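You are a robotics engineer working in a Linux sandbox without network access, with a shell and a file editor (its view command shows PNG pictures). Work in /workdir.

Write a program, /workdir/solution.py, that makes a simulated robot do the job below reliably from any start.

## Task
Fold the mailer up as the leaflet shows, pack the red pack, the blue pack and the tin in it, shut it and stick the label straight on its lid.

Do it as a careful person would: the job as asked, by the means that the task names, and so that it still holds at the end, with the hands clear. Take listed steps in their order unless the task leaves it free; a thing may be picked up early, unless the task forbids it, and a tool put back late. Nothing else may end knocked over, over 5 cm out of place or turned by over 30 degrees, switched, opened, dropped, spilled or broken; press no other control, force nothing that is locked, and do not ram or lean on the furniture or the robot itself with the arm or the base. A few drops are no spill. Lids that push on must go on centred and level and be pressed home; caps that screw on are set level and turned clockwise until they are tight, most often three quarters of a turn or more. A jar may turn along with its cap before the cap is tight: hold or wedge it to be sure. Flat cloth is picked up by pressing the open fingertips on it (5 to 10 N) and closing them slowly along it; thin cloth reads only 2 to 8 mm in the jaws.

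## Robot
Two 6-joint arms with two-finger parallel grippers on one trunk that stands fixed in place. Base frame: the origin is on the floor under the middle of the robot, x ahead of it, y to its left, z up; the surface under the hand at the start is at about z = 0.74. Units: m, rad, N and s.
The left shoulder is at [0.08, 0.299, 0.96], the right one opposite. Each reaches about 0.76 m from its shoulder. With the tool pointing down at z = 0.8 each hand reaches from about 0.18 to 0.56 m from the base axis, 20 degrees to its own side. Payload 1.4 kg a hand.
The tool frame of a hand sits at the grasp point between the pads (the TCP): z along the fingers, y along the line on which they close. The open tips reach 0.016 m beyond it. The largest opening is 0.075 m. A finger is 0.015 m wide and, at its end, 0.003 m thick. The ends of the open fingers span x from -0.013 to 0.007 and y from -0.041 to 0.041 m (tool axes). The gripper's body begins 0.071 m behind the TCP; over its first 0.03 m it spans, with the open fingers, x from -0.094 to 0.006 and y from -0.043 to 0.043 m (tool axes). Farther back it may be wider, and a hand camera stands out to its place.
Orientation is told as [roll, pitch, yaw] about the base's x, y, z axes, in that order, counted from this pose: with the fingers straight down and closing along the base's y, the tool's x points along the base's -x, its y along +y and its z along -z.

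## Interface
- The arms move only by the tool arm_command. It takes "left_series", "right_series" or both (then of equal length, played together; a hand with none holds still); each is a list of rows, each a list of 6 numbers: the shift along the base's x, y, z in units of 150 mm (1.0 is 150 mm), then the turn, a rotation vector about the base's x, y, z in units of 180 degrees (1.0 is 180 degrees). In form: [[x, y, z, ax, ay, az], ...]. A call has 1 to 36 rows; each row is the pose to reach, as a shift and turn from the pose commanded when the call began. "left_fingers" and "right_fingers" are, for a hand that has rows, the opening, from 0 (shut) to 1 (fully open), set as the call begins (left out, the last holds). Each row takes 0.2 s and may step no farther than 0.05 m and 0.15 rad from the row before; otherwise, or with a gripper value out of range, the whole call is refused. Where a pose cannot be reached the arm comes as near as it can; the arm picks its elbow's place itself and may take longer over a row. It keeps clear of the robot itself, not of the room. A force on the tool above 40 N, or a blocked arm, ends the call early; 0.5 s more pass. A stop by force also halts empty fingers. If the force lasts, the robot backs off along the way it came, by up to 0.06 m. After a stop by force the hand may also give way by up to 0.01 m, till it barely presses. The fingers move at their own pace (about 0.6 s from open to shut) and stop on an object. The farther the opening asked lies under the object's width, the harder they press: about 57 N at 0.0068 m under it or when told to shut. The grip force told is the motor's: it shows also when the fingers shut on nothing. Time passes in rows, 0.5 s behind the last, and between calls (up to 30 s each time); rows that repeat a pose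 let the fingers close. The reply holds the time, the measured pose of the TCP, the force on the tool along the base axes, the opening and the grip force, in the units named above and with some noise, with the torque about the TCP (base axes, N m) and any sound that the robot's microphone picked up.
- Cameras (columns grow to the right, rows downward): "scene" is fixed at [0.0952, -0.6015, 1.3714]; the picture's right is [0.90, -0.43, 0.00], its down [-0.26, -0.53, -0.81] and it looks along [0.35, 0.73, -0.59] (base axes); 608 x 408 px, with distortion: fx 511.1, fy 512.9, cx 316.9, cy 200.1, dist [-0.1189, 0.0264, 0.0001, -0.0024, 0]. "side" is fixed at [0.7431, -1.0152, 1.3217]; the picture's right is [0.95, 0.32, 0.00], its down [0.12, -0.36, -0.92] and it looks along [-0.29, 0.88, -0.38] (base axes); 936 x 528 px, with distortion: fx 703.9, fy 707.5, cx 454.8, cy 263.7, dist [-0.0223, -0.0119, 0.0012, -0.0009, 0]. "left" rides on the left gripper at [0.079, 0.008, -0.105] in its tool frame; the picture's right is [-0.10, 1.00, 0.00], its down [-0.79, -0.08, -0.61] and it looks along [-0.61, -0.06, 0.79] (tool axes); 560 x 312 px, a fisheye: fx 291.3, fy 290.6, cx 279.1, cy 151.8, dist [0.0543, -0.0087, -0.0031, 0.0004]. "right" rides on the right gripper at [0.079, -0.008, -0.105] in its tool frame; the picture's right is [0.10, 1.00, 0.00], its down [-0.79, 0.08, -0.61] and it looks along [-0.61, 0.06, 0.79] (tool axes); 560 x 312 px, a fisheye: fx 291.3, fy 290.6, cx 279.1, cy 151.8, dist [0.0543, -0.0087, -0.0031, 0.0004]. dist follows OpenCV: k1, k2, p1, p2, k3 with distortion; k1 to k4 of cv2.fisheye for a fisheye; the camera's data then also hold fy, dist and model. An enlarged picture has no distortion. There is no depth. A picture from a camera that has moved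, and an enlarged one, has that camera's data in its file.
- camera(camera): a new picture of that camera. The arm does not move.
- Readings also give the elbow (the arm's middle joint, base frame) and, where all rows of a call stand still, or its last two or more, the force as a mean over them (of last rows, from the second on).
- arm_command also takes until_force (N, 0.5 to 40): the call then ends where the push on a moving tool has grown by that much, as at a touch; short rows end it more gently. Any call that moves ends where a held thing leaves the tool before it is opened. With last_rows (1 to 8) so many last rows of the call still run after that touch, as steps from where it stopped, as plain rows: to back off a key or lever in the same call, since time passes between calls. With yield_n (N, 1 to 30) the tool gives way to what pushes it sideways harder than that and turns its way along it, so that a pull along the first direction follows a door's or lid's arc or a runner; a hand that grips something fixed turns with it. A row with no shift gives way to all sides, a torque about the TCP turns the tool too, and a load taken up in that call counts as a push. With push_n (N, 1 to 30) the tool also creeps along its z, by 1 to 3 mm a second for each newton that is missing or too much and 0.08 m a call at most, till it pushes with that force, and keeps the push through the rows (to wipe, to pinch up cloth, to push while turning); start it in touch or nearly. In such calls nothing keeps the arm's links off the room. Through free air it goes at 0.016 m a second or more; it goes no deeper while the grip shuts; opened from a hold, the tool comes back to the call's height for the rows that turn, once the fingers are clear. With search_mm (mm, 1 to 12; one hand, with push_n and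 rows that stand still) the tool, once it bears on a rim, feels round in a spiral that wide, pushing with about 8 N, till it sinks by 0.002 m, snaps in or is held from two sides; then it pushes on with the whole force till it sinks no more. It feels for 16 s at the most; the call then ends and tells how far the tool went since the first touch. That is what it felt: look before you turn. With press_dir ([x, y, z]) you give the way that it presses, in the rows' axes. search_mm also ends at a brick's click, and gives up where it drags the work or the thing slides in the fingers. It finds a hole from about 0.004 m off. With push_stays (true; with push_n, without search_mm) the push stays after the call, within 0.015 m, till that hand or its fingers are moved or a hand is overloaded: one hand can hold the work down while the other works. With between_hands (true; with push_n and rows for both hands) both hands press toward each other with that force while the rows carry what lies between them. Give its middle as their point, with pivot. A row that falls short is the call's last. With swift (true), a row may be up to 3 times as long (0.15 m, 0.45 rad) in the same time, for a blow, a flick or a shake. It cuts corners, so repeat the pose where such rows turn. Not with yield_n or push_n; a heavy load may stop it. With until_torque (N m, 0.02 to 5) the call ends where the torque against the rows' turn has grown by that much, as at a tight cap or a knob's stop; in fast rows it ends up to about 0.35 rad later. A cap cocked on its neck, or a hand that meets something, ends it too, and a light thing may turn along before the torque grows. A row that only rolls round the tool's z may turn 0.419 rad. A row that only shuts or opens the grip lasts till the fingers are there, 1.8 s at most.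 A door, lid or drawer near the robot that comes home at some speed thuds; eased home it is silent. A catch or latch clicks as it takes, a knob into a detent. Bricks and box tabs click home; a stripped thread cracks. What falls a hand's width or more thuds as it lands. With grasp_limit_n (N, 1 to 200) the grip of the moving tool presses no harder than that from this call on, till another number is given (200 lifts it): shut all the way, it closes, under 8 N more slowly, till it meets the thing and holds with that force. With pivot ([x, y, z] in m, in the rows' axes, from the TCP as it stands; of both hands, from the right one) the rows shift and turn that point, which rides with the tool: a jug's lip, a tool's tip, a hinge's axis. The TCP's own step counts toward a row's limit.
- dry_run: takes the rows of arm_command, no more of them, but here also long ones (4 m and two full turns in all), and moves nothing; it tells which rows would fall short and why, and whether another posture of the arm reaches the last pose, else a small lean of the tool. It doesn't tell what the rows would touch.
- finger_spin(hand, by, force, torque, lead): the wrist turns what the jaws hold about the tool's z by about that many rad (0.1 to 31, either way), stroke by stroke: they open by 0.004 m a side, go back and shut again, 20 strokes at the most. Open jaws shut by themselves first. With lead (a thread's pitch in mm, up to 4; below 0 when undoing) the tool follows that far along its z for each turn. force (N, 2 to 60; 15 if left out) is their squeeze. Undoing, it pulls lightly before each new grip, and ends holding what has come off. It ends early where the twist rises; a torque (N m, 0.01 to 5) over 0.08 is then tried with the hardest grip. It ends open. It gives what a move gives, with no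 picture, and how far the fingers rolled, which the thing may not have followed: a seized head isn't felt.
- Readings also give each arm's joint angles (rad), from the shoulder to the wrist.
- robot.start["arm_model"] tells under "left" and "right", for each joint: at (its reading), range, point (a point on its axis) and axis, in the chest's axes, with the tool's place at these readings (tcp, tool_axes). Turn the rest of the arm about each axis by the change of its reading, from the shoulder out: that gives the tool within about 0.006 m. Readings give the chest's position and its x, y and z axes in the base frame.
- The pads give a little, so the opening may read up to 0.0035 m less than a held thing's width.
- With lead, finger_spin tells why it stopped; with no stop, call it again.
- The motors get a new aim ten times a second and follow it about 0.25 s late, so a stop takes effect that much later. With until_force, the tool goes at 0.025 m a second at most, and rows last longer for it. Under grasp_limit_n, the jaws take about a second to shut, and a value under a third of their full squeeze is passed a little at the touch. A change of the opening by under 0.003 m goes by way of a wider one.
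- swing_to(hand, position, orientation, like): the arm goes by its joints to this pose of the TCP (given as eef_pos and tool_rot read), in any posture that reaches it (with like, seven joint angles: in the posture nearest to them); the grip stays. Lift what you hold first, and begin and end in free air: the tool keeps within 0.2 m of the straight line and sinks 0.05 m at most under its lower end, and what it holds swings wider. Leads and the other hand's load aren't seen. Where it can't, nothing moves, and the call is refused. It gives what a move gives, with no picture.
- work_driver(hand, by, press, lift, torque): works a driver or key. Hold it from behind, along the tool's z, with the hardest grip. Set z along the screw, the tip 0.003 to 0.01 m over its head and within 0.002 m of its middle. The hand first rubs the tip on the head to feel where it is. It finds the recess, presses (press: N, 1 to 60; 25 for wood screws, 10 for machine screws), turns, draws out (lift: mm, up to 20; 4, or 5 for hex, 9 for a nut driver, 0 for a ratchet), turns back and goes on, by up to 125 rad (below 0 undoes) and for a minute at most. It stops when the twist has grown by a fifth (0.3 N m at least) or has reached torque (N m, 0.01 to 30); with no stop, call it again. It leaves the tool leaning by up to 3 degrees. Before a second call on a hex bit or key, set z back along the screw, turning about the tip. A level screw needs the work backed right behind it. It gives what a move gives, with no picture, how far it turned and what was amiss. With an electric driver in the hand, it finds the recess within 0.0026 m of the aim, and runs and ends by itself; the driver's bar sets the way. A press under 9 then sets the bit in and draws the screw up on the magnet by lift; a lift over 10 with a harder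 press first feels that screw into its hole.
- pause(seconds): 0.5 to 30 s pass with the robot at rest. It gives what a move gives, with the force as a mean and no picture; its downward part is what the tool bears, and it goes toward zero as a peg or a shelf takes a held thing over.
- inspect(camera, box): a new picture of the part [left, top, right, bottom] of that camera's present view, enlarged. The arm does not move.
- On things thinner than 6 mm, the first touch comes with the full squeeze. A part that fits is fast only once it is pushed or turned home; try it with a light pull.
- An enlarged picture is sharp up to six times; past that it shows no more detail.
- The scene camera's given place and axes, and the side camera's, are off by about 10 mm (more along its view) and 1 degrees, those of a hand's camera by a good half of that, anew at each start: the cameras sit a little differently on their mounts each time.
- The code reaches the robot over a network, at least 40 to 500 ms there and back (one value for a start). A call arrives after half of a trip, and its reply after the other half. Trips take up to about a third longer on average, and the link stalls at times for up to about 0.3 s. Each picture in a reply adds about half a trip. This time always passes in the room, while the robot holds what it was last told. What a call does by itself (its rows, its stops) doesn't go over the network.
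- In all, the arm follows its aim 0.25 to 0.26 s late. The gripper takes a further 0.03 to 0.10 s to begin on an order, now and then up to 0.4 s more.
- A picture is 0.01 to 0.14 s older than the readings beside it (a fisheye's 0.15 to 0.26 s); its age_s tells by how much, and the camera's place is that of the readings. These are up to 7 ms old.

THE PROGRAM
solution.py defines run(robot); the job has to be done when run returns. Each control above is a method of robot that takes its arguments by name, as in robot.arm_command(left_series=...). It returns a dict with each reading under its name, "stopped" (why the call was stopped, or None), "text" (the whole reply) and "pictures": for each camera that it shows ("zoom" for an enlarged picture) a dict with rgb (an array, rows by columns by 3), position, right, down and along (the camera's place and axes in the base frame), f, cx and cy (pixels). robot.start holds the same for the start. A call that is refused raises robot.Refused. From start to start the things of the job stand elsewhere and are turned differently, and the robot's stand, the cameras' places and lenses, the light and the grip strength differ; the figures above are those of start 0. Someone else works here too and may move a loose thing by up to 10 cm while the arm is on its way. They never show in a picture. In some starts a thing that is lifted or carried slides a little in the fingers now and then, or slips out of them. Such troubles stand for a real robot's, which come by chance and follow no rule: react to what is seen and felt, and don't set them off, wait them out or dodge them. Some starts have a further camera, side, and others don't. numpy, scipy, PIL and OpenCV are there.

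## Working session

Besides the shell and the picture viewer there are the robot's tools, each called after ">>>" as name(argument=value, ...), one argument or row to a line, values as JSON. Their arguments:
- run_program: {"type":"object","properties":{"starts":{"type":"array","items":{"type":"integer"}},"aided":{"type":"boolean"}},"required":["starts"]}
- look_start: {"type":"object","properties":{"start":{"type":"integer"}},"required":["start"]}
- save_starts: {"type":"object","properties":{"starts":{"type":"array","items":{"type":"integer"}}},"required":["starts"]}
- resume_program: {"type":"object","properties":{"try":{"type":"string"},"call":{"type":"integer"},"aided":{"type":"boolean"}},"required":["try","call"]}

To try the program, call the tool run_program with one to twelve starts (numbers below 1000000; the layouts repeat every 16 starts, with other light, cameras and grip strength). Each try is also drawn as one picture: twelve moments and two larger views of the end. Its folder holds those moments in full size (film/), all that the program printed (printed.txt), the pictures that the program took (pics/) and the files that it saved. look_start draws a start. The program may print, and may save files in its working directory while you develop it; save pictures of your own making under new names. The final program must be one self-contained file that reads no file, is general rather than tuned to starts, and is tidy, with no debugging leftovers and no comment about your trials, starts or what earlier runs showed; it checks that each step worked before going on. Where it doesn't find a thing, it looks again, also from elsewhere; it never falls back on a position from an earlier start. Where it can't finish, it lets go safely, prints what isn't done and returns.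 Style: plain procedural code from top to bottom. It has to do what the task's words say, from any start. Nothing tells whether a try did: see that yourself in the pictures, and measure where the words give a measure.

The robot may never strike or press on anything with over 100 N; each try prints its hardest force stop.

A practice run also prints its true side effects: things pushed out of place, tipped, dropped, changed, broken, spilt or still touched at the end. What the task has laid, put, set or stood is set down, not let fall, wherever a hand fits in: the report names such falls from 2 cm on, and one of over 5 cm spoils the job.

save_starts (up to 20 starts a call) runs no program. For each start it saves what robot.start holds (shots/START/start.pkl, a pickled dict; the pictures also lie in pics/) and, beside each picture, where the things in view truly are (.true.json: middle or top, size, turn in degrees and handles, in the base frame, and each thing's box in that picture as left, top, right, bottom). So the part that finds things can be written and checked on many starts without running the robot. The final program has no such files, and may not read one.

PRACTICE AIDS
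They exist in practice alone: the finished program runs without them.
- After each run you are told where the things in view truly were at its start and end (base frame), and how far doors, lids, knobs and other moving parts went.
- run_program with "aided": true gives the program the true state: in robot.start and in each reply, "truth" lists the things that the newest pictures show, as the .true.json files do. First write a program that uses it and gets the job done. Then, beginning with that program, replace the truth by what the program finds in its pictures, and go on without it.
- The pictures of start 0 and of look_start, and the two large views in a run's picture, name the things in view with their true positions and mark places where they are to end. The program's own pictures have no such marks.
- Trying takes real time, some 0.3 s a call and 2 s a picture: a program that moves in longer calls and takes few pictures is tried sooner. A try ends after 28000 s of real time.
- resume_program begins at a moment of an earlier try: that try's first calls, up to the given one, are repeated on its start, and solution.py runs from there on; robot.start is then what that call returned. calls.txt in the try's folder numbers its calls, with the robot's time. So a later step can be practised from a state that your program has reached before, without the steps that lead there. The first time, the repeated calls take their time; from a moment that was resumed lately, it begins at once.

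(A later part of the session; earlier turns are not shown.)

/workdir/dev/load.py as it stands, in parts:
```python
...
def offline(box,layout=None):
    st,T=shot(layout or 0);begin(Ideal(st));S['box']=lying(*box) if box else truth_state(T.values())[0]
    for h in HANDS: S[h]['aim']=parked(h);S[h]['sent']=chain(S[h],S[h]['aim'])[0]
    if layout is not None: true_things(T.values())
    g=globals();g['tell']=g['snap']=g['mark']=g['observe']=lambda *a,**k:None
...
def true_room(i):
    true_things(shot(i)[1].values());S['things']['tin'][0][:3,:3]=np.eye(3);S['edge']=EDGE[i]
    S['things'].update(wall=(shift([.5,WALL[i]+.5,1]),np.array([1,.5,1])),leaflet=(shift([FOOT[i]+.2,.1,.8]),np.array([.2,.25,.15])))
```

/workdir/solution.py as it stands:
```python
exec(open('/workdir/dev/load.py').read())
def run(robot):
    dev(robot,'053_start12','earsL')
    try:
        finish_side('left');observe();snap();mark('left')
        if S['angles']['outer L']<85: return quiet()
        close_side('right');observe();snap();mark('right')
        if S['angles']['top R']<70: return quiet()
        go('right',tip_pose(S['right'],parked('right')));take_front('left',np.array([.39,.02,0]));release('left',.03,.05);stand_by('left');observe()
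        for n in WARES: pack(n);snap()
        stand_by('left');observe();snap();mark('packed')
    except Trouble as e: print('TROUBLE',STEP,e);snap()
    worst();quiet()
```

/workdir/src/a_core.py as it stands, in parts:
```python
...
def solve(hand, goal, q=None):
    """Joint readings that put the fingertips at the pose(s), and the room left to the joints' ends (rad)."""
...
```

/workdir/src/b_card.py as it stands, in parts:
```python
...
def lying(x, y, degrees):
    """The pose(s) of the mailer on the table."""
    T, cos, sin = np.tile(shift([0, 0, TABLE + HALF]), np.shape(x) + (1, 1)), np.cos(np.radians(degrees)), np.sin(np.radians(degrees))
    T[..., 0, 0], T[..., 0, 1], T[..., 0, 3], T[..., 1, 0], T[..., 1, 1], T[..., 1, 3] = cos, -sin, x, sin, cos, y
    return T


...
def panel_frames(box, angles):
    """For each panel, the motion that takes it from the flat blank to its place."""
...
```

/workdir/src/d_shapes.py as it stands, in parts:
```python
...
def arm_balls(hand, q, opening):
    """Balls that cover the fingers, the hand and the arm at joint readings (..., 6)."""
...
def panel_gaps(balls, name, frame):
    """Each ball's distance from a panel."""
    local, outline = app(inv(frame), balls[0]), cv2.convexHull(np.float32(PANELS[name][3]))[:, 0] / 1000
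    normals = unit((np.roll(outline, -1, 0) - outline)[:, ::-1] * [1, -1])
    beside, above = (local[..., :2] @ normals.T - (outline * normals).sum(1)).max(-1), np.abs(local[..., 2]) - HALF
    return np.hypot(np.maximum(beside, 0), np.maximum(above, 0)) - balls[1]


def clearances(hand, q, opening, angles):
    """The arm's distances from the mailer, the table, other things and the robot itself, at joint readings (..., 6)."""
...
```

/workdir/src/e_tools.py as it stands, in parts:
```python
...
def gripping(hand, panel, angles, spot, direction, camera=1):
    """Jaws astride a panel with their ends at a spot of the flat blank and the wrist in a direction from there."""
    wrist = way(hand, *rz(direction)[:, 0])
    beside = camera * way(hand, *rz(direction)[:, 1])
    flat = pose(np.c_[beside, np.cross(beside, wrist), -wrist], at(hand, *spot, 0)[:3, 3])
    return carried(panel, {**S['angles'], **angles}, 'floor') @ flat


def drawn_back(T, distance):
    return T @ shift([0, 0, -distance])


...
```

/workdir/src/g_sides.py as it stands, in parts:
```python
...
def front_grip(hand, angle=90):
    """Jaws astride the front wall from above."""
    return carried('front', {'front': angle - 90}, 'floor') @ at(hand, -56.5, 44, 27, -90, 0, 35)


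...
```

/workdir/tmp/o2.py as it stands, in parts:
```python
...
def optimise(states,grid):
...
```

```bash
cd /workdir; cat src/f_fold.py src/g_sides.py src/h_pack.py
```

```text
# ---------------------------------------------------------------- the front and back walls

def letter(side):
    return side[0].upper()


def floor_spots(side, *spots):
    return [at(side, u, v, 1.5)[:3, 3] for u, v in spots]


def stand_by(hand, goal=None):
    s = side_of(hand)
    y = s * min(0.3, 0.17 + max(s * S['box'][1, 3], -1 if goal is None else s * goal[1, 3] + 0.1))
    go(hand, pose(rx(-10 * s) @ ry(-5) @ rz(-60 * s) @ DOWN, [max(0.31, S['box'][0, 3] - 0.06), y, TABLE + 0.2]))


def ear_prys(side, wall):
    ear, u = f'{wall} ear {letter(side)}', 78 if wall == 'back' else -78
    return [pry_path(at(side, u, 143.8, -1.5, yaw, back, 7), ear, way(side, 0, -1, 0), 8, [{ear: a} for a in (4, 20, 38)])
            for yaw, back in ((0, -10), (0, -22), (0, 3), (180, 10), (180, 22), (180, -3))]


def lift_ear(hand, side, wall, work):
    """Pin the floor, and bend an ear up far enough for a finger to get under it."""
    step(wall + ' pry')  #DEV
    ear, path = f'{wall} ear {letter(side)}', roomiest(hand, ear_prys(side, wall))
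    hold(other(hand), floor_spots(side, (-20, -75), (20, -75), (-20, -30)), path + work, way(side, 0, 4, 0))
    if not lifted(side, wall):
        pry(hand, path)
        S['angles'][ear] = 16
    brace(other(hand), 0, 0)


def ear_grip(side, wall, wall_angle, ear_angle=45, slant=77, camera=1):
    ear, end = f'{wall} ear {letter(side)}', 1 if wall == 'back' else -1
    return gripping(side, ear, {wall: wall_angle, ear: ear_angle}, (end * 85, 119), 90 - end * (90 - slant), camera)


def wall_grip(side, wall, angle):
    ear, end = f'{wall} ear {letter(side)}', 1 if wall == 'back' else -1
    angles = {wall: angle, ear: np.interp(angle, [110, 150, 168], [0, -14, -26])}
    return raised(gripping(side, ear, angles, (end * 89, 123), 90 - end * 27, end), np.interp(angle, [100, 130], [0.012, 0]))


def scoop(hand, side, T):
    """Slip the lower finger under a slightly raised flap, and pinch it."""
    go(hand, shift(way(side, 0, 0.04, 0.002)) @ T, 0.028)
    settle([hand])
    move({hand: [T]}, speed=0.04)
    fingers({hand: 0})


def release(hand, opening=0.03, distance=0.035):
    fingers({hand: opening})
    move({hand: [drawn_back(aimed(hand), distance)]})


def carry(hand, poses, goal, force=0, **options):
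    """Go through poses in the mailer's frame, while the hand's grip slides the mailer to a spot."""
    route = lying(*slide_route(spot_of(S['box']), goal, len(poses)).T)
    move({hand: [(T, -force * UP) for T in route @ inv(S['box']) @ poses]}, **options)
    S['box'] = route[-1]


def lifted(side, wall):
    return S['angles'].get(f'{wall} ear {letter(side)}', 0) > 10


def first_work(hand, wall):
    return {hand: [ear_grip(hand, wall, 0)] + ([] if lifted(hand, wall) else ear_prys(hand, wall)[0][::3])}


def bring_round(next_wall):
    """Slide the blank about by its ears until it lies where a hand has room to begin on a wall."""
    for _ in range(5):
        spots, choices = spot_grid(spot_of(S['box'])), {}
        room = np.max([stage_room((S['angles'], {}, first_work(h, next_wall)), spots, spots)[0] for h in HANDS], 0)
        if room[0] > 0.002:
            return
        step('round')  #DEV
        for hand, side, wall in product(HANDS, HANDS, [w for w in ('back', 'front') if S['angles'].get(w, 0) < 10]):
            prying = [] if lifted(side, wall) else roomiest(hand, ear_prys(side, wall))[::3]
            for style in product((60, 90, 120), (1, -1)):
                grip = ear_grip(side, wall, 0, 45, *style)
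                choices[hand, side, wall, style] = [(S['angles'], {}, {hand: [grip] + prying}),
                                                    (S['angles'], {hand: [grip] * 2}, {})]
        dislike = 0.03 * (room < 0.018) + 0.0006 * np.maximum(0, np.abs(spots[:, 2]) - 20)
        (hand, side, wall, style), places = best_plan(choices, dislike)
        grip = ear_grip(side, wall, 0, 45, *style)
        lift_ear(hand, side, wall, [grip])
        scoop(hand, side, grip)
        let_go(other(hand))
        stand_by(other(hand), lying(*places[1]))
        carry(hand, [grip] * 8, places[1])
        release(hand)
        stand_by(hand)
        observe()


def wall_stages(hand, wall, next_work):
    second, angles = other(hand), [{**S['angles'], wall: a} for a in (0, 35, 120, 88)]
    rides = [[raised(ear_grip(hand, wall, a), z) for a, z in ((25, 0), (45, 0), (62, 0.012))],
             [wall_grip(second, wall, a) for a in (82, 101, 120)], [wall_grip(second, wall, a) for a in (112, 102, 92)]]
    taking, pressing = wall_grip(second, wall, 62), {hand: [back_press(hand)]} if wall == 'back' else {}
    return [(angles[0], {}, first_work(hand, wall)),
            (angles[1], {hand: rides[0]}, {hand: [drawn_back(rides[0][-1], 0.035)], second: [taking, drawn_back(taking, 0.035)]}),
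            (angles[2], {second: rides[1]}, {second: [wall_grip(second, wall, a) for a in (135, 152)], **pressing}),
            (angles[3], {second: rides[2]}, {**next_work, second: [drawn_back(rides[2][-1], 0.035), *next_work.get(second, [])]})]


def back_press(hand):
    return at(hand, -25, 45, 42, -25, 0, 28)


def take(hand, T, opening=0.045, distance=0.035):
    go(hand, drawn_back(T, distance), opening)
    move({hand: [T]}, speed=0.06)
    fingers({hand: 0})


def raise_wall(wall, next_work):
    """A wall is too short a lever for its stiff crease, so it is turned by its ears, first one and then the other.

    It is then pressed nearly flat on the floor, from where it springs back to upright."""
    bring_round(wall)
    step(wall + ' plan')  #DEV
    hand, places = best_plan({h: wall_stages(h, wall, next_work()) for h in HANDS})
    ear, second = f'{wall} ear {letter(hand)}', other(hand)
    lift_ear(hand, hand, wall, [ear_grip(hand, wall, 0)])
    step(wall + ' first')  #DEV
    scoop(hand, hand, ear_grip(hand, wall, 0))
    let_go(second, 0.05)
    stand_by(second)
    carry(hand, wall_stages(hand, wall, {})[1][1][hand], places[1], 1.5)
    tell('  turned ' + tip(hand), [wall])  #DEV
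    S['angles'].update({wall: 62, ear: 45})
    step(wall + ' second')  #DEV
    take(second, wall_grip(second, wall, 62))
    release(hand)
    stand_by(hand, lying(*places[2]))
    step(wall + ' over')  #DEV
    carry(second, wall_stages(hand, wall, {})[2][1][second], places[2], 2)
    mark('over' + wall)  #DEV
    finish_wall(hand, wall, places)


def finish_wall(hand, wall, places):
    second = other(hand)
    move({second: [(wall_grip(second, wall, a), -3 * UP) for a in (135, 152)]}, wait=20 * (wall == 'front'))
    tell('  over ' + tip(second), [wall])  #DEV
    S['angles'].update({wall: 140, f'{wall} ear {letter(hand)}': 0})
    if wall == 'back':
        go(hand, raised(back_press(hand), 0.05), 0)
        move({hand: [raised(back_press(hand), 0.015), (back_press(hand), -8 * UP)]}, speed=0.06, wait=25)
        look('scene');tell('  pressed ' + tip(hand) + tip(second))  #DEV
        let_go(hand, 0.05)
        stand_by(hand, lying(*places[3]))
    move({second: [wall_grip(second, wall, a) for a in (135, 120)]})
    S['angles'][wall] = 84
    step(wall + ' carry')  #DEV
    carry(second, wall_stages(hand, wall, {})[3][1][second], places[3])
    release(second)
    stand_by(second)
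# ---------------------------------------------------------------- the ears and the side walls

EAR_LEANS = {
    'front': {-22: (45, -14, 8), 30: (45, -14, 8), 60: (45, -14, 8), 90: (55, -8, 8), 120: (60, -6, 16), 140: (60, -6, 24),
              160: (60, 0, 36)},
    'back': {-22: (0, 2, 32), 30: (0, 2, 40), 60: (0, -14, 40), 90: (0, -38, 38), 120: (-30, -38, 20), 140: (-60, -38, 24),
             160: (-75, -38, 24)}}


def ear_path(hand, wall):
    ear, u = f'{wall} ear {letter(hand)}', 76 if wall == 'back' else -76
    return [against(hand, ear, {'front': 89, 'back': 89, ear: a}, (u, 127), lean, np.interp(a, [-22, 30, 90, 160], [0, 1.6, 0.9, 1.3]))
            for a, lean in EAR_LEANS[wall].items()]


def front_grip(hand, angle=90):
    """Jaws astride the front wall from above."""
    return carried('front', {'front': angle - 90}, 'floor') @ at(hand, -56.5, 44, 27, -90, 0, 35)


def wedge_path(hand):
    """The shut fingers get under the side wall and push it upright."""
    return [(at(hand, -10, v, w, 0, -22, out), way(hand, 0, *force))
            for v, w, out, force in ((232, 9, 32, (0, 0)), (200, 8, 34, (0, 0)), (192, 32, 35, (-0.5, 1.4)), (173, 60, 40, (-1, 1.2)),
                                     (148, 82, 42, (-1.3, 0.8)), (120, 93, 42, (-2, 0.5)))]


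def roll_path(hand):
    """The open hand rolls over the wall's top: the inner finger takes the inner wall down, the outer one backs it."""
    return [(at(hand, -10, v, w, 0, -22, out) @ shift([0, 0.023 * side_of(hand), 0]), way(hand, 0, *force))
            for v, w, out, force in ((92, 92, 40, (-3, 0)), (73, 84, 35, (-3.5, -2.5)), (61, 67, 24, (-2, -4)), (60, 44, 10, (0, -3)))]


def side_work(*hands):
    return {h: ear_path(h, 'front')[::6] + ear_path(h, 'back')[1::2] + wedge_path(h)[:3:2] + roll_path(h)[3:]
            for h in hands}


def fold_ear(hand, wall):
    step(wall + ' ear')  #DEV
    path = ear_path(hand, wall)
    go(hand, shift(way(hand, 0, 0.03, 0.005)) @ path[0][0], 0)
    move({hand: path}, speed=0.08, spin=0.8, wait=12)
    tell('  ear ' + tip(hand))  #DEV
    move({hand: [path[-2][0], raised(path[-3][0], 0.015), raised(path[-3][0], 0.055)]}, spin=0.9)
    S['angles'][f'{wall} ear {letter(hand)}'] = 92


def press_down(hand, force, sideways=0):
    move({hand: [(front_grip(hand), way(hand, 0, -sideways, -force))]})


def take_front(hand, place):
    """Take the mailer by its front wall and slide it to a place."""
    step('take')  #DEV
    T = front_grip(hand, S['angles']['front'])
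    go(hand, raised(T, 0.045), 0.04)
    move({hand: [T]}, speed=0.07)
    settle([hand], 0.002, 1)
    fingers({hand: 0})
    S['angles']['front'] = 90
    carry(hand, [front_grip(hand)] * 4, place)
    tell('  carried ' + tip(hand))  #DEV


def right_back(hand):
    """Nudge the back wall upright, so that its ears lie low."""
    step('nudge')  #DEV
    path = [against(hand, 'wing ' + letter(hand), {'back': a}, (180, 116), (-25, 0, 45))[0] for a in (64, 96, 78)]
    aside = shift(way(hand, 0, 0.035, 0))
    go(hand, aside @ path[0])
    move({hand: path[:2]}, wait=2)
    move({hand: [path[2], aside @ path[2]]})
    S['angles']['back'] = 86


def roll_side(hand):
    step('side wedge')  #DEV
    outer, top, inner = (f'{name} {letter(hand)}' for name in ('outer', 'top', 'inner'))
    holder, path = other(hand), wedge_path(hand)
    go(hand, path[0][0])
    tilt = nudge(np.r_[0, 0, 0, S['box'][:3, 0] * side_of(hand) * 0.1], at(holder, 0, 96, 0)[:3, 3])
    move({holder: [front_grip(holder), tilt @ front_grip(holder)]})
    tell('  tilted ' + tip(holder))  #DEV
    move({hand: path[1:2]}, speed=0.06)
    press_down(holder, 12, 2)
    tell('  before wedge ' + tip(hand))  #DEV
    move({hand: path[2:]})
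    tell('  wedged ' + tip(hand))  #DEV
    S[hand]['opening'] = 0.046
    step('side roll')  #DEV
    move({hand: roll_path(hand)}, speed=0.06)
    tell('  roll ' + tip(hand), ['back', outer, top, inner])  #DEV
    S[hand]['opening'] = 0.034
    move({hand: [(at(hand, -10, 84, 22, 0, -22), -3 * UP)]}, speed=0.05)
    tell('  down ' + tip(hand), [outer, top, inner])  #DEV
    move({hand: [(at(hand, -10, 86, 19, 0, -22), 0.5 * UP)]})
    S['sounds'] = []
    for opening in (0.0102, 0.0096, 0.009, 0.0099, 0.008):
        S[hand]['opening'] = opening
        move({hand: [at(hand, -10, 92.3, 24, 0, -22)] * 3 + [(at(hand, -10, 92.3, 14, 0, -22), -3 * UP)]}, speed=0.03)
        tell('  pinched %.1f ' % (S['reply'][hand + '_width'] * 1000) + tip(hand), [outer, top, inner])  #DEV
        S[hand]['opening'] = 0.014
        move({hand: [aimed(hand)] * 2 + [at(hand, -10, 91, 26, 0, -22)]}, speed=0.05)
        tell('  opened', [outer, top, inner])  #DEV
        if 'click' in ' '.join(S['sounds']):
            break
    S['angles'].update({outer: 90, top: 90, inner: 90})
    release(hand, 0.03, 0.06)
    tell('  released')  #DEV


def close_side(hand):
    step('side hold')  #DEV
    holder, grip = other(hand), front_grip(other(hand))
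    places = best_plan({hand: [(S['angles'], {}, {holder: [grip]}), (S['angles'], {holder: [grip] * 2}, side_work(hand))]})[1]
    take_front(holder, places[1])
    press_down(holder, 8)
    observe()
    fold_ear(hand, 'back')
    fold_ear(hand, 'front')
    mark('ears' + letter(hand))  #DEV
    finish_side(hand)


def finish_side(hand):
    holder = other(hand)
    right_back(hand)
    roll_side(hand)
    stand_by(hand)
    press_down(holder, 0)
    release(holder, 0.03, 0.05)
    stand_by(holder)
# ---------------------------------------------------------------- packing

BERTHS = {'tin': (15, 0), 'red pack': (8, -52), 'blue pack': (8, 52)}


def berth(name):
    """A ware's pose as it is set down; the packs tip a little, so that the fingers clear the side walls."""
    u, v = BERTHS[name]
    return S['box'] @ pose(rx(4 * np.sign(v)), [u / 1000, v / 1000, HALF * (1 + abs(np.sign(v))) + SIZES[name][2] / 2])


def pack_work():
    return {'left': [berth(name) @ grasp_on(name, 42) for name in WARES]}


def pack(name):
    step('pack')  #DEV
    grasp = pick(name, [(35, -0.006), (42, -0.004)] + [(25, -0.016)] * (name != 'tin'))
    T = berth(name) @ grasp
    go('left', raised(T, 0.075))
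    move({'left': [raised(T, 0.035)]})
    settle(['left'])
    move({'left': [(T, -UP)]}, speed=0.05)
    tell('  set down %.1f ' % (1000 * S['reply']['left_width']) + tip('left'), [])  #DEV
    fingers({'left': SIZES[name][1] + 0.004}, grasp_limit_n=200)
    S['left']['load'] = np.zeros((0, 4))
    move({'left': [T, shift(way('left', -0.015, -0.006 * np.sign(BERTHS[name][1]), 0.07)) @ T]})
```

```bash
cd /workdir; cat dev/load.py; cat log; cat all16; cat tmp/dry.py; cat tmp/f2.py
```

```text
import glob,pickle,time,json,os,sys
for _f in sorted(glob.glob('/workdir/src/[a-z]_*.py')): exec(compile(open(_f).read(),_f,'exec'))
np.set_printoptions(precision=2,suppress=True,linewidth=170)
def save(f,a): cv2.imwrite(f,np.ascontiguousarray(a[...,::-1]) if a.ndim==3 else a)
def tile(ims,n):
    h=max(i.shape[0] for i in ims);w=max(i.shape[1] for i in ims)
    W=np.zeros((h*((len(ims)+n-1)//n),w*n,3),np.uint8)
    for k,i in enumerate(ims): W[k//n*h:k//n*h+i.shape[0],k%n*w:k%n*w+i.shape[1]]=i if i.ndim==3 else i[...,None]
    return W
NAMES={'front':'front wall','back':'back wall','lid':'lid','tuck':'tuck flap'}
for _n,_s in(('L','left'),('R','right')):
    for _k,_l in(('front ear','front ear'),('back ear','back ear'),('outer','outer wall'),('top','wall top'),('inner','inner wall'),('wing','lid wing')): NAMES[_k+' '+_n]=_s+' '+_l
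def truth_state(tr):
    T={t['name']:t for t in tr or []}; m=T.get('mailer')
    ang={k:T['mailer '+v]['now'] for k,v in NAMES.items() if 'mailer '+v in T}
    if m is None: return None,ang
    a=m['yaw']+90;U=rz(a)[:,0]
    for w,e in(('back',1),('front',-1)):
        for n,k in(('left',1),('right',-1)):
            for p in(w+' ear',)+(('lid wing',) if e>0 else()):
                t=T.get(f'mailer {n} {p}')
                if t and w not in ang: x=np.array(t['axis'])*k*e;ang[w]=np.degrees(np.arctan2(x[2],e*x@U))-(ang.get('lid',0) if 'wing' in p else 0)
    if 'outer L' in ang and 'outer R' in ang:
        d=np.subtract(T['mailer left outer wall']['pivot'],T['mailer right outer wall']['pivot']); a+=np.clip(wrap(np.degrees(np.arctan2(-d[0],d[1]))-a),-.4,.4)
    return lying(m['centre'][0],m['centre'][1],a),ang
def shot(i):
    T={}
    for f in glob.glob(f'/workdir/shots/{i}/pics/*.true.json'): T.update({t['name']:t for t in json.load(open(f))['things']})
    return pickle.load(open(f'/workdir/shots/{i}/start.pkl','rb')),T
def draw(p,box,ang,C=None,col=(0,255,0),img=None):
    im=p['rgb'].copy() if img is None else img; F=panel_frames(box,ang)
    for i,n in enumerate(PANELS):
        uv=project(p,app(F[n],RIM[RIM_PANEL==i]),C); uv=np.int32(uv[in_view(p,uv,0)]+.5); im[uv[:,1],uv[:,0]]=col
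    return im
class Counter:
    def __init__(s,robot,n=0,start=None): s.r=robot;s.n=n;s.start=start or robot.start;s.Refused=robot.Refused;s.truth=robot.start.get('truth')
    def __getattr__(s,k):
        def f(**kw):
            s.n+=1; r=getattr(s.r,k)(**kw); s.truth=r.get('truth') or s.truth
            ex={a:b for a,b in r.items() if not a.startswith(('left_','right_','chest','left joints','right joints')) and a not in('text','time','truth','pictures','taken') and b}
            if ex and k!='inspect': print('   [call %d]'%s.n,ex)
            return r
        return f
LOG=[];T0=time.time()
def mark(name):
    d={k:v for k,v in S.items() if k!='robot'}; pickle.dump((d,S['robot'].n,S['robot'].start),open(f'state_{name}.pkl','wb'))
    print(f"MARK {name} call {S['robot'].n} t={S['reply']['time']} real={time.time()-T0:.0f}",flush=True)
class Fake:
    start={};Refused=Exception
def restore(robot,run,name):
    d,n,start=pickle.load(open(glob.glob(f'/workdir/runs/{run}*/state_{name}.pkl')[0],'rb')); S.clear();S.update(d); S['robot']=Counter(robot or Fake,n,start)
    for h in HANDS: S[h].setdefault('push',np.zeros(3));S[h].setdefault('load',np.zeros((0,4)))
    S.setdefault('things',{});S.setdefault('sounds',[])
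def tell(tag='',keys=None):
    M,a=truth_state(S['robot'].truth)
    m=[t for t in S['robot'].truth or [] if t['name']=='mailer']
    print(tag,'' if M is None else 'box d(%.0f %.0f %.1f) z%.0f tilt %s'%(*(app(inv(S['box']),M[:3,3])[:2]*1000),wrap(heading(M)-heading(S['box'])),m[0]['centre'][2]*1000,m[0]['tilt']),
      {k:round(v) for k,v in a.items() if (abs(v)>0.6 if keys is None else k in keys)},flush=True)
def tip(h):
    B=inv(S['box']); return '%s at %s aim %s F %s'%(h[0],(app(B,where(h)[:3,3])*1000).round(1),(app(B,aimed(h)[:3,3])*1000).round(0),(B[:3,:3]@S['reply'][h+'_ft_force']).round(0))
FILM=[]
def snap(at=(0,0,30),rad=0.13,cam='scene',tag=''):
    p=dict(S['robot'].start['pictures'][cam]);p['pose']=camera_pose(p);P=app(S['box'],np.array(at)/1000)
    c=project(p,P); s=rad*p['f']/app(inv(p['pose']),P)[2]; H,W=p['rgb'].shape[:2]
    im=S['robot'].inspect(camera=cam,box=[int(max(0,c[0]-s)),int(max(0,c[1]-s)),int(min(W,c[0]+s)),int(min(H,c[1]+s))])['pictures']['zoom']['rgb']
    film(im,tag)
def film(im,tag=''):
    im=cv2.resize(im,(600,int(600*im.shape[0]/im.shape[1])),interpolation=cv2.INTER_AREA); cv2.putText(im,f'{len(FILM)} {tag}',(4,18),0,0.6,(255,0,0),2); FILM.append(im)
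    k=(len(FILM)-1)//12; save(f'/workdir/tmp/film{k}.jpg',tile(FILM[12*k:],3))
def true_box():
    """dev: follow the box by truth, keeping the calibration's gauge"""
    M,a=truth_state(S['robot'].truth)
    if M is None: print('no truth');return
    if 'gauge' not in S: S['gauge']=S['box']@inv(M)
    S['box']=S['gauge']@M
import threading
def watchdog(seconds):
    def bark(): print('WATCHDOG',flush=True); os._exit(3)
    t=threading.Timer(seconds,bark); t.daemon=True; t.start()
watchdog(globals().get('LIMIT',600))
def true_things(tr):
    for t in tr or []:
        if t['name'] in('red pack','blue pack','tin'): S['things'][t['name']]=(pose(rz(t['yaw']),t['centre']),np.array(t['size'])/2)
        if t['name']=='label' and 'feeder' not in S['things']: S['things']['feeder']=(pose(rz(wrap(t['yaw']+90,180)),t['centre'])@shift([.03,0,-.0375]),np.array([.072,.06,.039]))
def true_angles():
    S['angles'].update(truth_state(S['robot'].truth)[1])

WORST={};STEP=['']
def monitor():
    """dev: record the least clearances of all tracks"""
    plain=send
    def f(tracks,*a,**k):
        for h,t in tracks.items():
            t=np.array(t);c=clearances(h,t,S[h]['opening'],S['angles']);r=S[h]['range']
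            c['room']=np.minimum(t-r[:,0],r[:,1]-t).min(1)*.0573
            bl=arm_balls(h,t,S[h]['opening']);bl=(bl[0][:,:-10],bl[1][:-10]);del c['things'],c['mailer'],c['table'],c['body']
            c.update({n:block_gap(bl,b) for n,b in dict(S['things'],mast=MAST).items() if STEP[0] not in('aside','pack')})
            for n in c:
                key=(STEP[0]+" "+h[0],n);WORST[key]=min(WORST.get(key,99),c[n].min()*1000)
        return plain(tracks,*a,**k)
    globals()['send']=f
def step(name): STEP[0]=name
def worst():
    lim=dict(things=10,pedestal=3,partner=3,room=2)
    print('  tight:',' '.join(f'{k[0]}/{k[1]}={v:.0f}' for k,v in WORST.items() if v<lim.get(k[1],8)));WORST.clear()
class Ideal:
    Refused=Exception;truth=None;n=0
    def __init__(s,start): s.start=start;s.t=0
    def arm_command(s,**k):
        s.t+=.8+.2*len(k.get('left_series',k.get('right_series')));s.n+=1
        r=dict(s.start,stopped=None,time=round(s.t,1))
        for h in HANDS:
            T=chain(S[h],S[h]['aim'])[0];r[h+'_eef_pos']=T[:3,3];r[h+'_tool_rot']=Rotation.from_matrix(T[:3,:3]@DOWN).as_euler('xyz')
            r[h+'_joint angles']=np.insert(S[h]['aim'],2,0);r[h+'_ft_force']=-S[h]['push'];r[h+'_width']=S[h]['opening']
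        return r
    def pause(s,seconds): s.t+=seconds;return S['reply']
def offline(box,layout=None):
    st,T=shot(layout or 0);begin(Ideal(st));S['box']=lying(*box) if box else truth_state(T.values())[0]
    for h in HANDS: S[h]['aim']=parked(h);S[h]['sent']=chain(S[h],S[h]['aim'])[0]
    if layout is not None: true_things(T.values())
    g=globals();g['tell']=g['snap']=g['mark']=g['observe']=lambda *a,**k:None
BOXES=[(.35,.0,0),(.36,.12,-12),(.36,-.1,12),(.43,.1,10),(.43,-.08,-12),(.352,.043,16),(.38,0,-15)]
def observe(*a,**k):
    look('scene');tell('observe');true_box();true_angles()
def dev(robot,run,name):
    restore(robot,run,name);monitor()
def quiet(): print(' '*1500+'.')
def dev_shift(name,xy):
    P=S['things'][name][0];T=pose(rz(wrap(heading(P)+20,180)-20)@DOWN,[*P[:2,3],TABLE+.005]);G=pose(T[:3,:3],[*xy,TABLE+.005])
    go('left',raised(T,.04),.075);move({'left':[T]});fingers({'left':0});move({'left':[raised(T,.04),raised(G,.04),G]});fingers({'left':.07});move({'left':[raised(G,.05)]});P[:2,3]=xy
def locate(name):
    if isinstance(S['robot'],Ideal): return
    old=S['things'][name][0];look('left');true_things([t for t in S['robot'].truth if t['name']==name]);P,h=S['things'][name]
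    if P is not old: P=S['gauge']@P;S['things'][name]=(pose(rz(heading(old)+(0 if name=='tin' else wrap(heading(P)-heading(old),180))),P[:3,3]),h)
EDGE=[.19,.19,.19,.17,.30,.20,.17,.27,.29,.29,.22,.23,.23,.34,.23,.23]
FOOT=[.66,.62,.66,.615,.78,.68,.615,.75,.76,.76,.68,.70,.70,.82,.72,.69]
WALL=[.49,.49,.49,.48,.52,.49,.49,.52,.50,.50,.50,.50,.495,.50,.51,.51]
def true_room(i):
    true_things(shot(i)[1].values());S['things']['tin'][0][:3,:3]=np.eye(3);S['edge']=EDGE[i]
    S['things'].update(wall=(shift([.5,WALL[i]+.5,1]),np.array([1,.5,1])),leaflet=(shift([FOOT[i]+.2,.1,.8]),np.array([.2,.25,.15])))
#!/bin/bash
d=$(ls -d /workdir/runs/${2}* | tail -1); grep -v '^ *\.$' $d/printed.txt | tail -${1:-100} | sed "s/  */ /g; s/'//g; s/\[ /[/g; s/\. / /g; s/\.\]/]/g; s/front ear /fe/g; s/back ear /be/g; s/ tilt 0//; s/ z741//; s/: /:/g; s/,//g" | sed "s/feL:.. beL:.. outer L:90 top L:8. inner L:9.//; s/feR:.. beR:.. outer R:90 top R:8. inner R:9.//; s/{stopped.*left the tool.*/LEFT/" | cut -c1-230; date +%H:%M
#!/bin/bash
f=$1;shift;a=();b=();k=0;for i in "$@"; do if ((k%2)); then b+=($i); else a+=($i); fi; k=$((k+1)); done
(timeout 560 python3 $f ${a[@]} > tmp/o1.txt 2>&1 &  timeout 560 python3 $f ${b[@]} > tmp/o2.txt 2>&1; wait); cat tmp/o1.txt tmp/o2.txt | sed "s/  */ /g; s/'//g; s/ 0\./ ./g; s/\[ /[/g"
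exec(open('/workdir/solution.py').read())
def dev(robot,a,b):
    restore(None,a,b);S['robot']=Ideal(S['robot'].start);monitor()
quiet=look=true_box=tell=snap=mark=observe=film=lambda *a,**k:None
holds=lambda n:True
run(None);print('sim time',round(S['robot'].t))
exec(open('/workdir/dev/load.py').read())
holds=lambda n:True
monitor()
for i in map(int,sys.argv[1:]):
    print('LAYOUT',i);offline(None,i);true_room(i);t=time.time()
    try: raise_wall('back',lambda:first_work('left','front'));raise_wall('front',dict)
    except Trouble as e: print('TROUBLE',STEP,e)
    worst();print('  sim',round(S['robot'].t),'cpu',round(time.time()-t))
```

```bash
cd /workdir; cat tmp/o2.py; echo ----; cat tmp/o3.py; ls runs | tail -5; ls runs/057*; ./log 30 057
```

```text
exec(open('/workdir/dev/load.py').read())
offline((.39,.04,0))
BX=[(.38,.1,12),(.42,.05,12),(.38,-.1,6),(.42,-.15,10)]
loc=np.concatenate([FINGER,FINGER*[1,-1,1,1],PALM]);dist=np.maximum(.016-loc[:,2],0)
def optimise(states,grid):
    G=np.array(list(product(*grid)));costs=[];infos=[]
    for panel,ang,spot in states:
        S['box']=lying(*BX[0]);S['angles']=ang;T=np.array([against('left',panel,{},spot,g)[0] for g in G]);L=inv(S['box'])@T
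        c=(loc[:,:3]-TIP)@np.swapaxes(T[:,:3,:3],1,2)+T[:,None,:3,3];F=panel_frames(S['box'],ang)
        g=np.min([panel_gaps((c,loc[:,3]),n,F[n])+(.006 if n==panel else 0) for n in PANELS]+[c[...,2]-loc[:,3]-TABLE-.025*(dist>.1)],0)
        m=(g/np.minimum(.016,.2*dist))[:,dist>.01].min(1)
        m=np.where(T[:,:3,2]@F[panel][:3,2]>-.12,m,-9)
        ok=np.nonzero(m>min(.3,m.max()-.3))[0];room=np.full(len(G),-1.);rs=[]
        for b in BX:
            S['box']=lying(*b);q,r=solve('left',S['box']@L[ok]);bl=arm_balls('left',q,0);F=panel_frames(S['box'],ang);n=(bl[0][:,56:-10],bl[1][56:-10])
            wr=np.min([panel_gaps((bl[0][:,-17:-10],bl[1][-17:-10]),k,F[k]).min(1) for k in PANELS],0)
            rs.append(np.min([.1*r+.004,block_gap(n,PEDESTAL)-.015,wr,block_gap(n,(S['box']@shift([0,.45,0]),np.array([.3,.2,.08]))),.49-(n[0][...,1]+n[1]).max(1)],0))
        room[ok]=np.min(rs,0)
        costs.append(20*np.maximum(1-m,0)**2+10*np.maximum(1-room/.025,0)**2+(G[:,2]/100)**2);infos.append(np.c_[m,room*1000])
    Rm=L[:,:3,:3].reshape(-1,9);D=np.arccos(np.clip((Rm@Rm.T-1)/2,-1,1))**2*3
    tot=costs[0];back=[]
    for c in costs[1:]: A=tot[:,None]+D;back.append(A.argmin(0));tot=A.min(0)+c
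    k=[tot.argmin()]
    for b in back[::-1]: k.insert(0,b[k[0]])
    for i,j in enumerate(k): print(states[i][0],states[i][1][states[i][0]],G[j],infos[i][j])
if __name__=='__main__':
    W=dict(front=88,back=89);g=(range(-90,76,15),range(-46,21,8),range(0,56,8))
    optimise([('front ear L',{**W,'front ear L':a},(-76,132)) for a in(-10,30,60,90,120,140,158)],g)
    optimise([('back ear L',{**W,'front ear L':82,'back ear L':a},(76,132)) for a in(-10,30,60,90,120,140,158)],g)
----
exec(open('/workdir/dev/load.py').read())
offline((.38,.07,0));S['angles']={'front':89,'back':80,'front ear L':85}
for hv,hw,ho,hy in ((28,27,28,-90),(40,27,28,-90),(40,27,38,-90),(50,30,35,-90),(40,27,10,90)):
  T=at('right',-56.5,hv,hw,hy,0,ho);q,r=solve('right',T);S['right']['aim']=q;S['right']['opening']=.003
  print(hv,hw,ho,'room',r.round(2),{k:round(v*1000) for k,v in clearances('right',q,.003,dict(S['angles'],**{'outer R':90,'top R':90,'inner R':90})).items()})
  for w in('front','back'):
    P=[p[0] for p in ear_path('left',w)];q,r=solve('left',P);c=clearances('left',q,0,S['angles'])
    print('  ',w,r.round(2),{k:(v*1000).round() for k,v in c.items() if k in('body','partner','pedestal')})
053_start12
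054_start12
055_start12
056_start12
057_start12
calls.txt
film
film.png
pics
printed.txt
solution.py
state_earsR.pkl
state_left.pkl
state_packed.pkl
state_right.pkl
observe box d(-7 5 1.0) z742 {front:90 back:85 lid:1  wing L:1 feR:-2}
 ear r at [40.4 -68.5 17.9] aim [40 -62 20] F [-1 -2 1] box d(-5 3 0.5) {front:90 back:85 feL:90 outer L:90 top L:81 inner L:98 beR:162 outer R:1 top R:1}
 ear r at [-42.8 -63.1 16.3] aim [-39 -63 20] F [1 1 2] box d(-5 3 0.5) z742 {front:90  feR:164 beR:93 outer R:1 top R:1 back:85}
MARK earsR call 187 t=435.4 real=264
 tilted l at [-60.9 50.1 28.4] aim [-56 47 32] F [2 0 -1] box d(-8 6 1.4) z751 tilt 5 {front:91 back:90  outer R:1 top R:1}
 before wedge r at [-10.6 -204.5 3.7] aim [-10 -200 8] F [-0 -3 -0] box d(-8 8 1.4) z742 {front:91 back:90  outer R:8 top R:4 inner R:4}
 wedged r at [-12.9 -116.7 94.7] aim [-10 -120 93] F [-3 -3 -0] box d(-8 8 1.4) z742 {front:91 feL:90 outer L:90 top L:81 inner L:98 feR:92 outer R:72 top R:7 inner R:6 wing R:1 back:91}
 roll r at [-13.7 -79.3 39.9] aim [-10 -83 40] F [-3 -3 3] box d(-8 8 1.4) {outer R:89 top R:98 inner R:20 back:89}
 down r at [-11.7 -78.6 20.9] aim [-10 -84 22] F [-2 -1 3] box d(-8 7 1.4) {outer R:89 top R:98 inner R:51}
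 [call 199] LEFT
 [call 200] LEFT
 pinched 10.8 r at [-9.6 -91.4 20.2] aim [-10 -92 14] F [-2 -2 7] box d(-7 5 1.2) {outer R:90 top R:70 inner R:108}
 opened box d(-7 5 1.2) z742 {outer R:90 top R:70 inner R:108}
 [call 203] LEFT
 pinched 10.4 r at [-12.4 -92.1 9.4] aim [-10 -92 14] F [-1 -1 4] box d(-7 4 0.8) {outer R:90 top R:70 inner R:109}
 opened box d(-7 3 0.8) z742 {outer R:90 top R:70 inner R:109}
 [call 206] {heard:click click}
 pinched 9.5 r at [-13.3 -94 15.7] aim [-10 -92 14] F [-3 -1 5] box d(-7 3 0.8) {outer R:90 top R:80 inner R:100}
 opened box d(-7 3 0.8) {outer R:90 top R:80 inner R:99}
 released box d(-7 3 0.8) {front:90 feL:90 outer L:90 top L:81 inner L:98  back:87}
observe box d(-5 3 0.8) {feL:90 outer L:90 top L:81 inner L:98 wing L:1 feR:90 outer R:90 top R:80 inner R:99 back:87 front:91}
MARK right call 216 t=491.8 real=402
 carried l at [-59.1 43.5 25.3] aim [-56 44 27] F [-3 1 2] box d(-4 4 1.0) z742 {front:91 back:87  wing L:1 feR:90}
observe box d(-4 3 1.0) {front:91  wing L:1 back:87}
 set down 48.7 l at [11.6 3 5.2] aim [15 0 9] F [-2 1 2] box d(-2 3 0.5) {}
 set down 41.6 l at [0 -48.9 11.4] aim [2 -52 10] F [-1 1 3] box d(-2 3 0.6) {}
 set down 41.6 l at [11.6 47.6 26.9] aim [2 52 10] F [-4 4 12] box d(3 -5 0.6) {}
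observe box d(2 -1 -1.4) {front:91  wing L:1 back:87}
MARK packed call 275 t=598.5 real=555
 tight:ber/partner=1
02:55
```

View /workdir/start0/pics/000_scene.png

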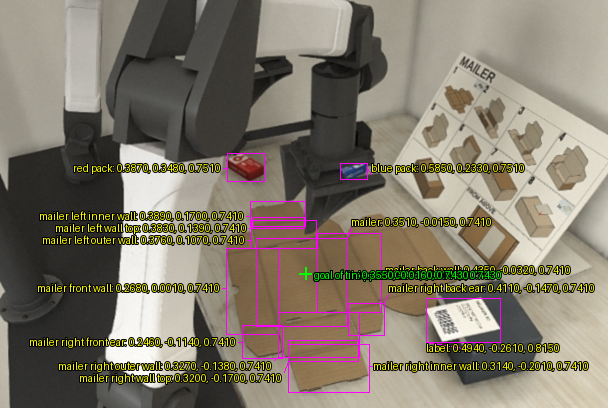

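```bash
cd /workdir; cat > tmp/o4.py <<'E'
exec(open('/workdir/tmp/o2.py').read().split("if __name__")[0])
BX=[(.38,.04,6),(.42,.02,12),(.38,-.06,6),(.42,-.08,10)]
W=dict(front=90,back=88)
for s in 'LR': W.update({'front ear '+s:90,'back ear '+s:90,'outer '+s:90,'top '+s:90,'inner '+s:90})
g=(range(-105,76,15),range(-62,21,8),range(0,72,8))
optimise([('wing L',{**W,'wing L':a,'wing R':93},(163,122)) for a in(-15,30,60,90,120,140,160)],g)
E
python3 tmp/o4.py
cat > tmp/t1.py <<'E'
exec(open('/workdir/dev/load.py').read())
offline((.39,.0,0),12);true_room(12)
for n in WARES: del S['things'][n]
W=dict(front=90,back=88)
for s in 'LR': W.update({'front ear '+s:90,'back ear '+s:90,'outer '+s:90,'top '+s:90,'inner '+s:90,'wing '+s:92})
S['angles']=W
def tuck_grip(hand,lid,tuck,slant=8,spot=(242,64)):
    return gripping(hand,'tuck',{'lid':lid,'tuck':tuck},spot,90+slant,1)
B=[(0,0),(5,40),(20,80),(45,110),(60,116),(68,110)]
for slant in (0,8,16):
  for spot in((242,64),(238,66),(236,60)):
    print(slant,spot)
    S['box']=lying(.39,-.05,15)
    P=[tuck_grip('left',*b,slant,spot) for b in B];q,r=solve('left',P)
    print('  ',r.round(2),[round(1000*clearances('left',q[i],.003,{**W,'lid':b[0],'tuck':b[1]})['body']) for i,b in enumerate(B)])
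    for i,b in enumerate(B):
        F=panel_frames(S['box'],{**W,'lid':b[0],'tuck':b[1]});bl=arm_balls('left',q[i],.003)
        print('    ',b,{n:round(1000*g) for n in PANELS if (g:=panel_gaps(bl,n,F[n]).min())<.008 and n!='tuck'})
print(np.degrees(q))
for x in(.33,.38,.43):
  for y in(-.12,-.06,0,.06):
    o=[]
    for a in(-10,0,10,20,30):
        S['box']=lying(x,y,a);P=[tuck_grip('left',*b) for b in B];q,r=solve('left',P);c=clearances('left',q,.003,W)
        o.append('%.2f/%d'%(r.min(),1000*c['pedestal'].min()))
    print(x,y,o)
E
python3 tmp/t1.py
```

```text
wing L -15 [45 10 32] [ 1.09 46.83]
wing L 30 [45  2 24] [ 1.97 67.77]
wing L 60 [45 -6 16] [ 1.57 64.07]
wing L 90 [ 45 -14   8] [ 1.16 53.61]
wing L 120 [ 45 -22   8] [ 1.02 47.52]
wing L 140 [ 45 -30   8] [ 1.04 45.06]
wing L 160 [ 45 -38   8] [ 1.1  44.96]
0 (242, 64)
   [ 0.23  0.05 -0.67 -2.77 -2.08 -2.03] [13, 13, 10, 16, 10, 14]
     (0, 0) {}
     (5, 40) {}
     (20, 80) {'wing L': -1}
     (45, 110) {}
     (60, 116) {'floor': 7, 'outer L': 7}
     (68, 110) {}
0 (238, 66)
   [ 0.21  0.04 -0.65 -2.77 -2.07 -2.03] [13, 12, 11, 16, 12, 15]
     (0, 0) {}
     (5, 40) {}
     (20, 80) {'wing L': -2}
     (45, 110) {}
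     (60, 116) {'outer L': 7}
     (68, 110) {}
0 (236, 60)
   [ 0.21  0.04 -0.57 -2.79 -2.09 -2.04] [8, 8, 6, 7, 4, 8]
     (0, 0) {'lid': 7}
     (5, 40) {'lid': 6}
     (20, 80) {'lid': 6, 'wing L': 1}
     (45, 110) {'front': 5, 'front ear L': 5, 'outer L': 3}
     (60, 116) {'floor': 6, 'front': 3, 'front ear L': 4, 'outer L': 1}
     (68, 110) {'floor': 8}
8 (242, 64)
   [-0.21 -0.28 -0.22 -2.71 -1.92 -1.81] [10, 10, 11, 12, 2, 1]
     (0, 0) {}
     (5, 40) {}
     (20, 80) {'wing L': 6}
     (45, 110) {}
     (60, 116) {'front': -2, 'front ear L': -1, 'outer L': -2, 'top L': -2, 'inner L': -1}
     (68, 110) {'front': -2, 'front ear L': -1, 'outer L': -2, 'top L': 7, 'inner L': 3}
8 (238, 66)
   [-0.23 -0.29 -0.21 -2.72 -1.92 -1.81] [12, 12, 12, 17, 5, 3]
     (0, 0) {'lid': 6}
     (5, 40) {'lid': 5}
     (20, 80) {'lid': 5, 'wing L': 5}
     (45, 110) {}
     (60, 116) {'front': 1, 'front ear L': 3, 'outer L': -2, 'top L': 0, 'inner L': 1}
     (68, 110) {'front': -2, 'front ear L': -2, 'outer L': -1, 'top L': 6, 'inner L': 3}
8 (236, 60)
   [-0.23 -0.28 -0.19 -2.73 -1.95 -1.84] [7, 6, 6, 14, 3, -4]
     (0, 0) {'lid': 4, 'wing L': 8}
     (5, 40) {'lid': 4, 'wing L': 8}
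     (20, 80) {'lid': 3, 'wing L': 2}
     (45, 110) {'wing L': 7}
     (60, 116) {'front': 3, 'front ear L': 3, 'outer L': -2, 'top L': -1, 'inner L': 2, 'wing L': 7}
     (68, 110) {'front': -2, 'front ear L': -2, 'outer L': -4, 'top L': -2, 'inner L': -1}
16 (242, 64)
   [-1.25 -1.47 -0.03 -2.3  -1.66 -1.62] [8, 11, 8, 21, 13, 5]
     (0, 0) {'lid': -2, 'wing L': -3}
     (5, 40) {'wing L': -3}
     (20, 80) {'lid': 5, 'wing L': 5}
     (45, 110) {}
     (60, 116) {}
     (68, 110) {'front': 1, 'front ear L': 2, 'outer L': -2, 'top L': 0, 'inner L': 3}
16 (238, 66)
   [-1.31 -1.52 -0.02 -2.29 -1.65 -1.61] [10, 13, 10, 22, 17, 9]
     (0, 0) {'lid': -2, 'wing L': -3}
     (5, 40) {'wing L': -2}
     (20, 80) {'lid': 3, 'wing L': 3}
     (45, 110) {}
     (60, 116) {}
     (68, 110) {'front': 5, 'front ear L': 7, 'outer L': 2, 'top L': 2, 'inner L': 5}
16 (236, 60)
   [-1.27 -1.44 -0.01 -2.31 -1.67 -1.63] [4, 6, 4, 17, 12, 7]
     (0, 0) {'lid': -2, 'wing L': -3}
     (5, 40) {'lid': 4, 'wing L': -3}
     (20, 80) {'lid': -1, 'wing L': 0}
     (45, 110) {}
     (60, 116) {}
     (68, 110) {'front': 4, 'front ear L': 6, 'outer L': 2, 'top L': 2, 'inner L': 4}
[[  16.2    50.83  133.12 -105.19   35.16   25.92]
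 [  17.37   50.71  136.4  -105.19   24.09  -17.16]
 [  20.33   40.62  144.27  -88.33   19.61 -103.87]
 [  23.93   45.77  148.43  -78.06   34.17  135.19]
 [  26.65   50.82  149.84  -86.6    42.46  135.19]
 [  27.72   55.33  149.46  -91.37   43.98  135.19]]
0.33 -0.12 ['-2.23/49', '-2.64/7', '-2.78/-26', '-2.91/-57', '-2.68/-87']
0.33 -0.06 ['-1.81/51', '-2.38/1', '-2.50/-39', '-2.76/-87', '-3.79/-135']
0.33 0 ['-0.56/65', '-2.16/3', '-2.21/-48', '-2.64/-116', '-4.13/-132']
0.33 0.06 ['-0.71/64', '-0.89/19', '-2.74/-36', '-2.08/-107', '-2.85/-138']
0.38 -0.12 ['-2.00/98', '-2.55/54', '-2.78/15', '-2.91/-16', '-2.30/-43']
0.38 -0.06 ['-1.98/107', '-2.23/49', '-2.65/8', '-2.70/-26', '-2.46/-69']
0.38 0 ['-0.20/115', '-2.07/57', '-2.34/3', '-2.43/-39', '-4.17/-141']
0.38 0.06 ['-0.70/114', '-0.30/70', '-2.42/13', '-2.22/-41', '-7.20/-112']
0.43 -0.12 ['-1.74/147', '-2.45/101', '-2.73/61', '-2.88/26', '-2.24/-3']
0.43 -0.06 ['-0.84/163', '-2.08/99', '-2.58/56', '-2.80/19', '-2.15/-9']
0.43 0 ['-0.22/164', '-1.96/110', '-2.25/53', '-2.66/13', '-2.00/-29']
0.43 0.06 ['-0.69/163', '-0.20/120', '-2.04/63', '-2.34/11', '-2.44/-53']
```

```bash
cd /workdir; cat > tmp/t1.py <<'E'
exec(open('/workdir/dev/load.py').read())
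offline((.39,.0,0),12);true_room(12)
for n in WARES: del S['things'][n]
W=dict(front=90,back=88)
for s in 'LR': W.update({'front ear '+s:90,'back ear '+s:90,'outer '+s:90,'top '+s:90,'inner '+s:90,'wing '+s:92})
S['angles']=W
def tuck_grip(hand,lid,tuck,d,cam,spot=(250,40)):
    return gripping(hand,'tuck',{'lid':lid,'tuck':tuck},spot,d,cam)
B=[(0,0),(0,40),(-5,80),(-10,110),(40,50)]
for box in((.39,.02,0),(.39,-.06,10),(.43,0,10),(.35,0,0)):
  S['box']=lying(*box);S['right']['aim']=solve('right',front_grip('right'))[0];S['right']['opening']=.003
  print(box)
  for d in (0,20,35,50,65):
    for cam in(1,-1):
        P=[tuck_grip('left',*b,d,cam) for b in B];P=[drawn_back(P[0],.04)]+P+[drawn_back(P[-1],.04)];q,r=solve('left',P);c=clearances('left',q,.003,W)
        if r.min()>-.4:print('  ',d,cam,r.round(2),(c['pedestal']*1000).round(),(c['partner']*1000).round())
E
python3 tmp/t1.py
```

```text
(0.39, 0.02, 0)
(0.39, -0.06, 10)
   20 1 [-0.05  0.19  1.16  0.73 -0.22  0.07  0.05] [282. 267. 185.  58.  -9. -61. -58.] [ 95.  61.  30.   0. -28.  10.  39.]
   35 1 [ 0.51  0.63  1.04  0.56 -0.28 -0.13 -0.22] [264. 252. 184.  45. -11. -63. -62.] [112.  86.  53.  24.  -5.  24.  51.]
(0.43, 0, 10)
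(0.35, 0, 0)
```

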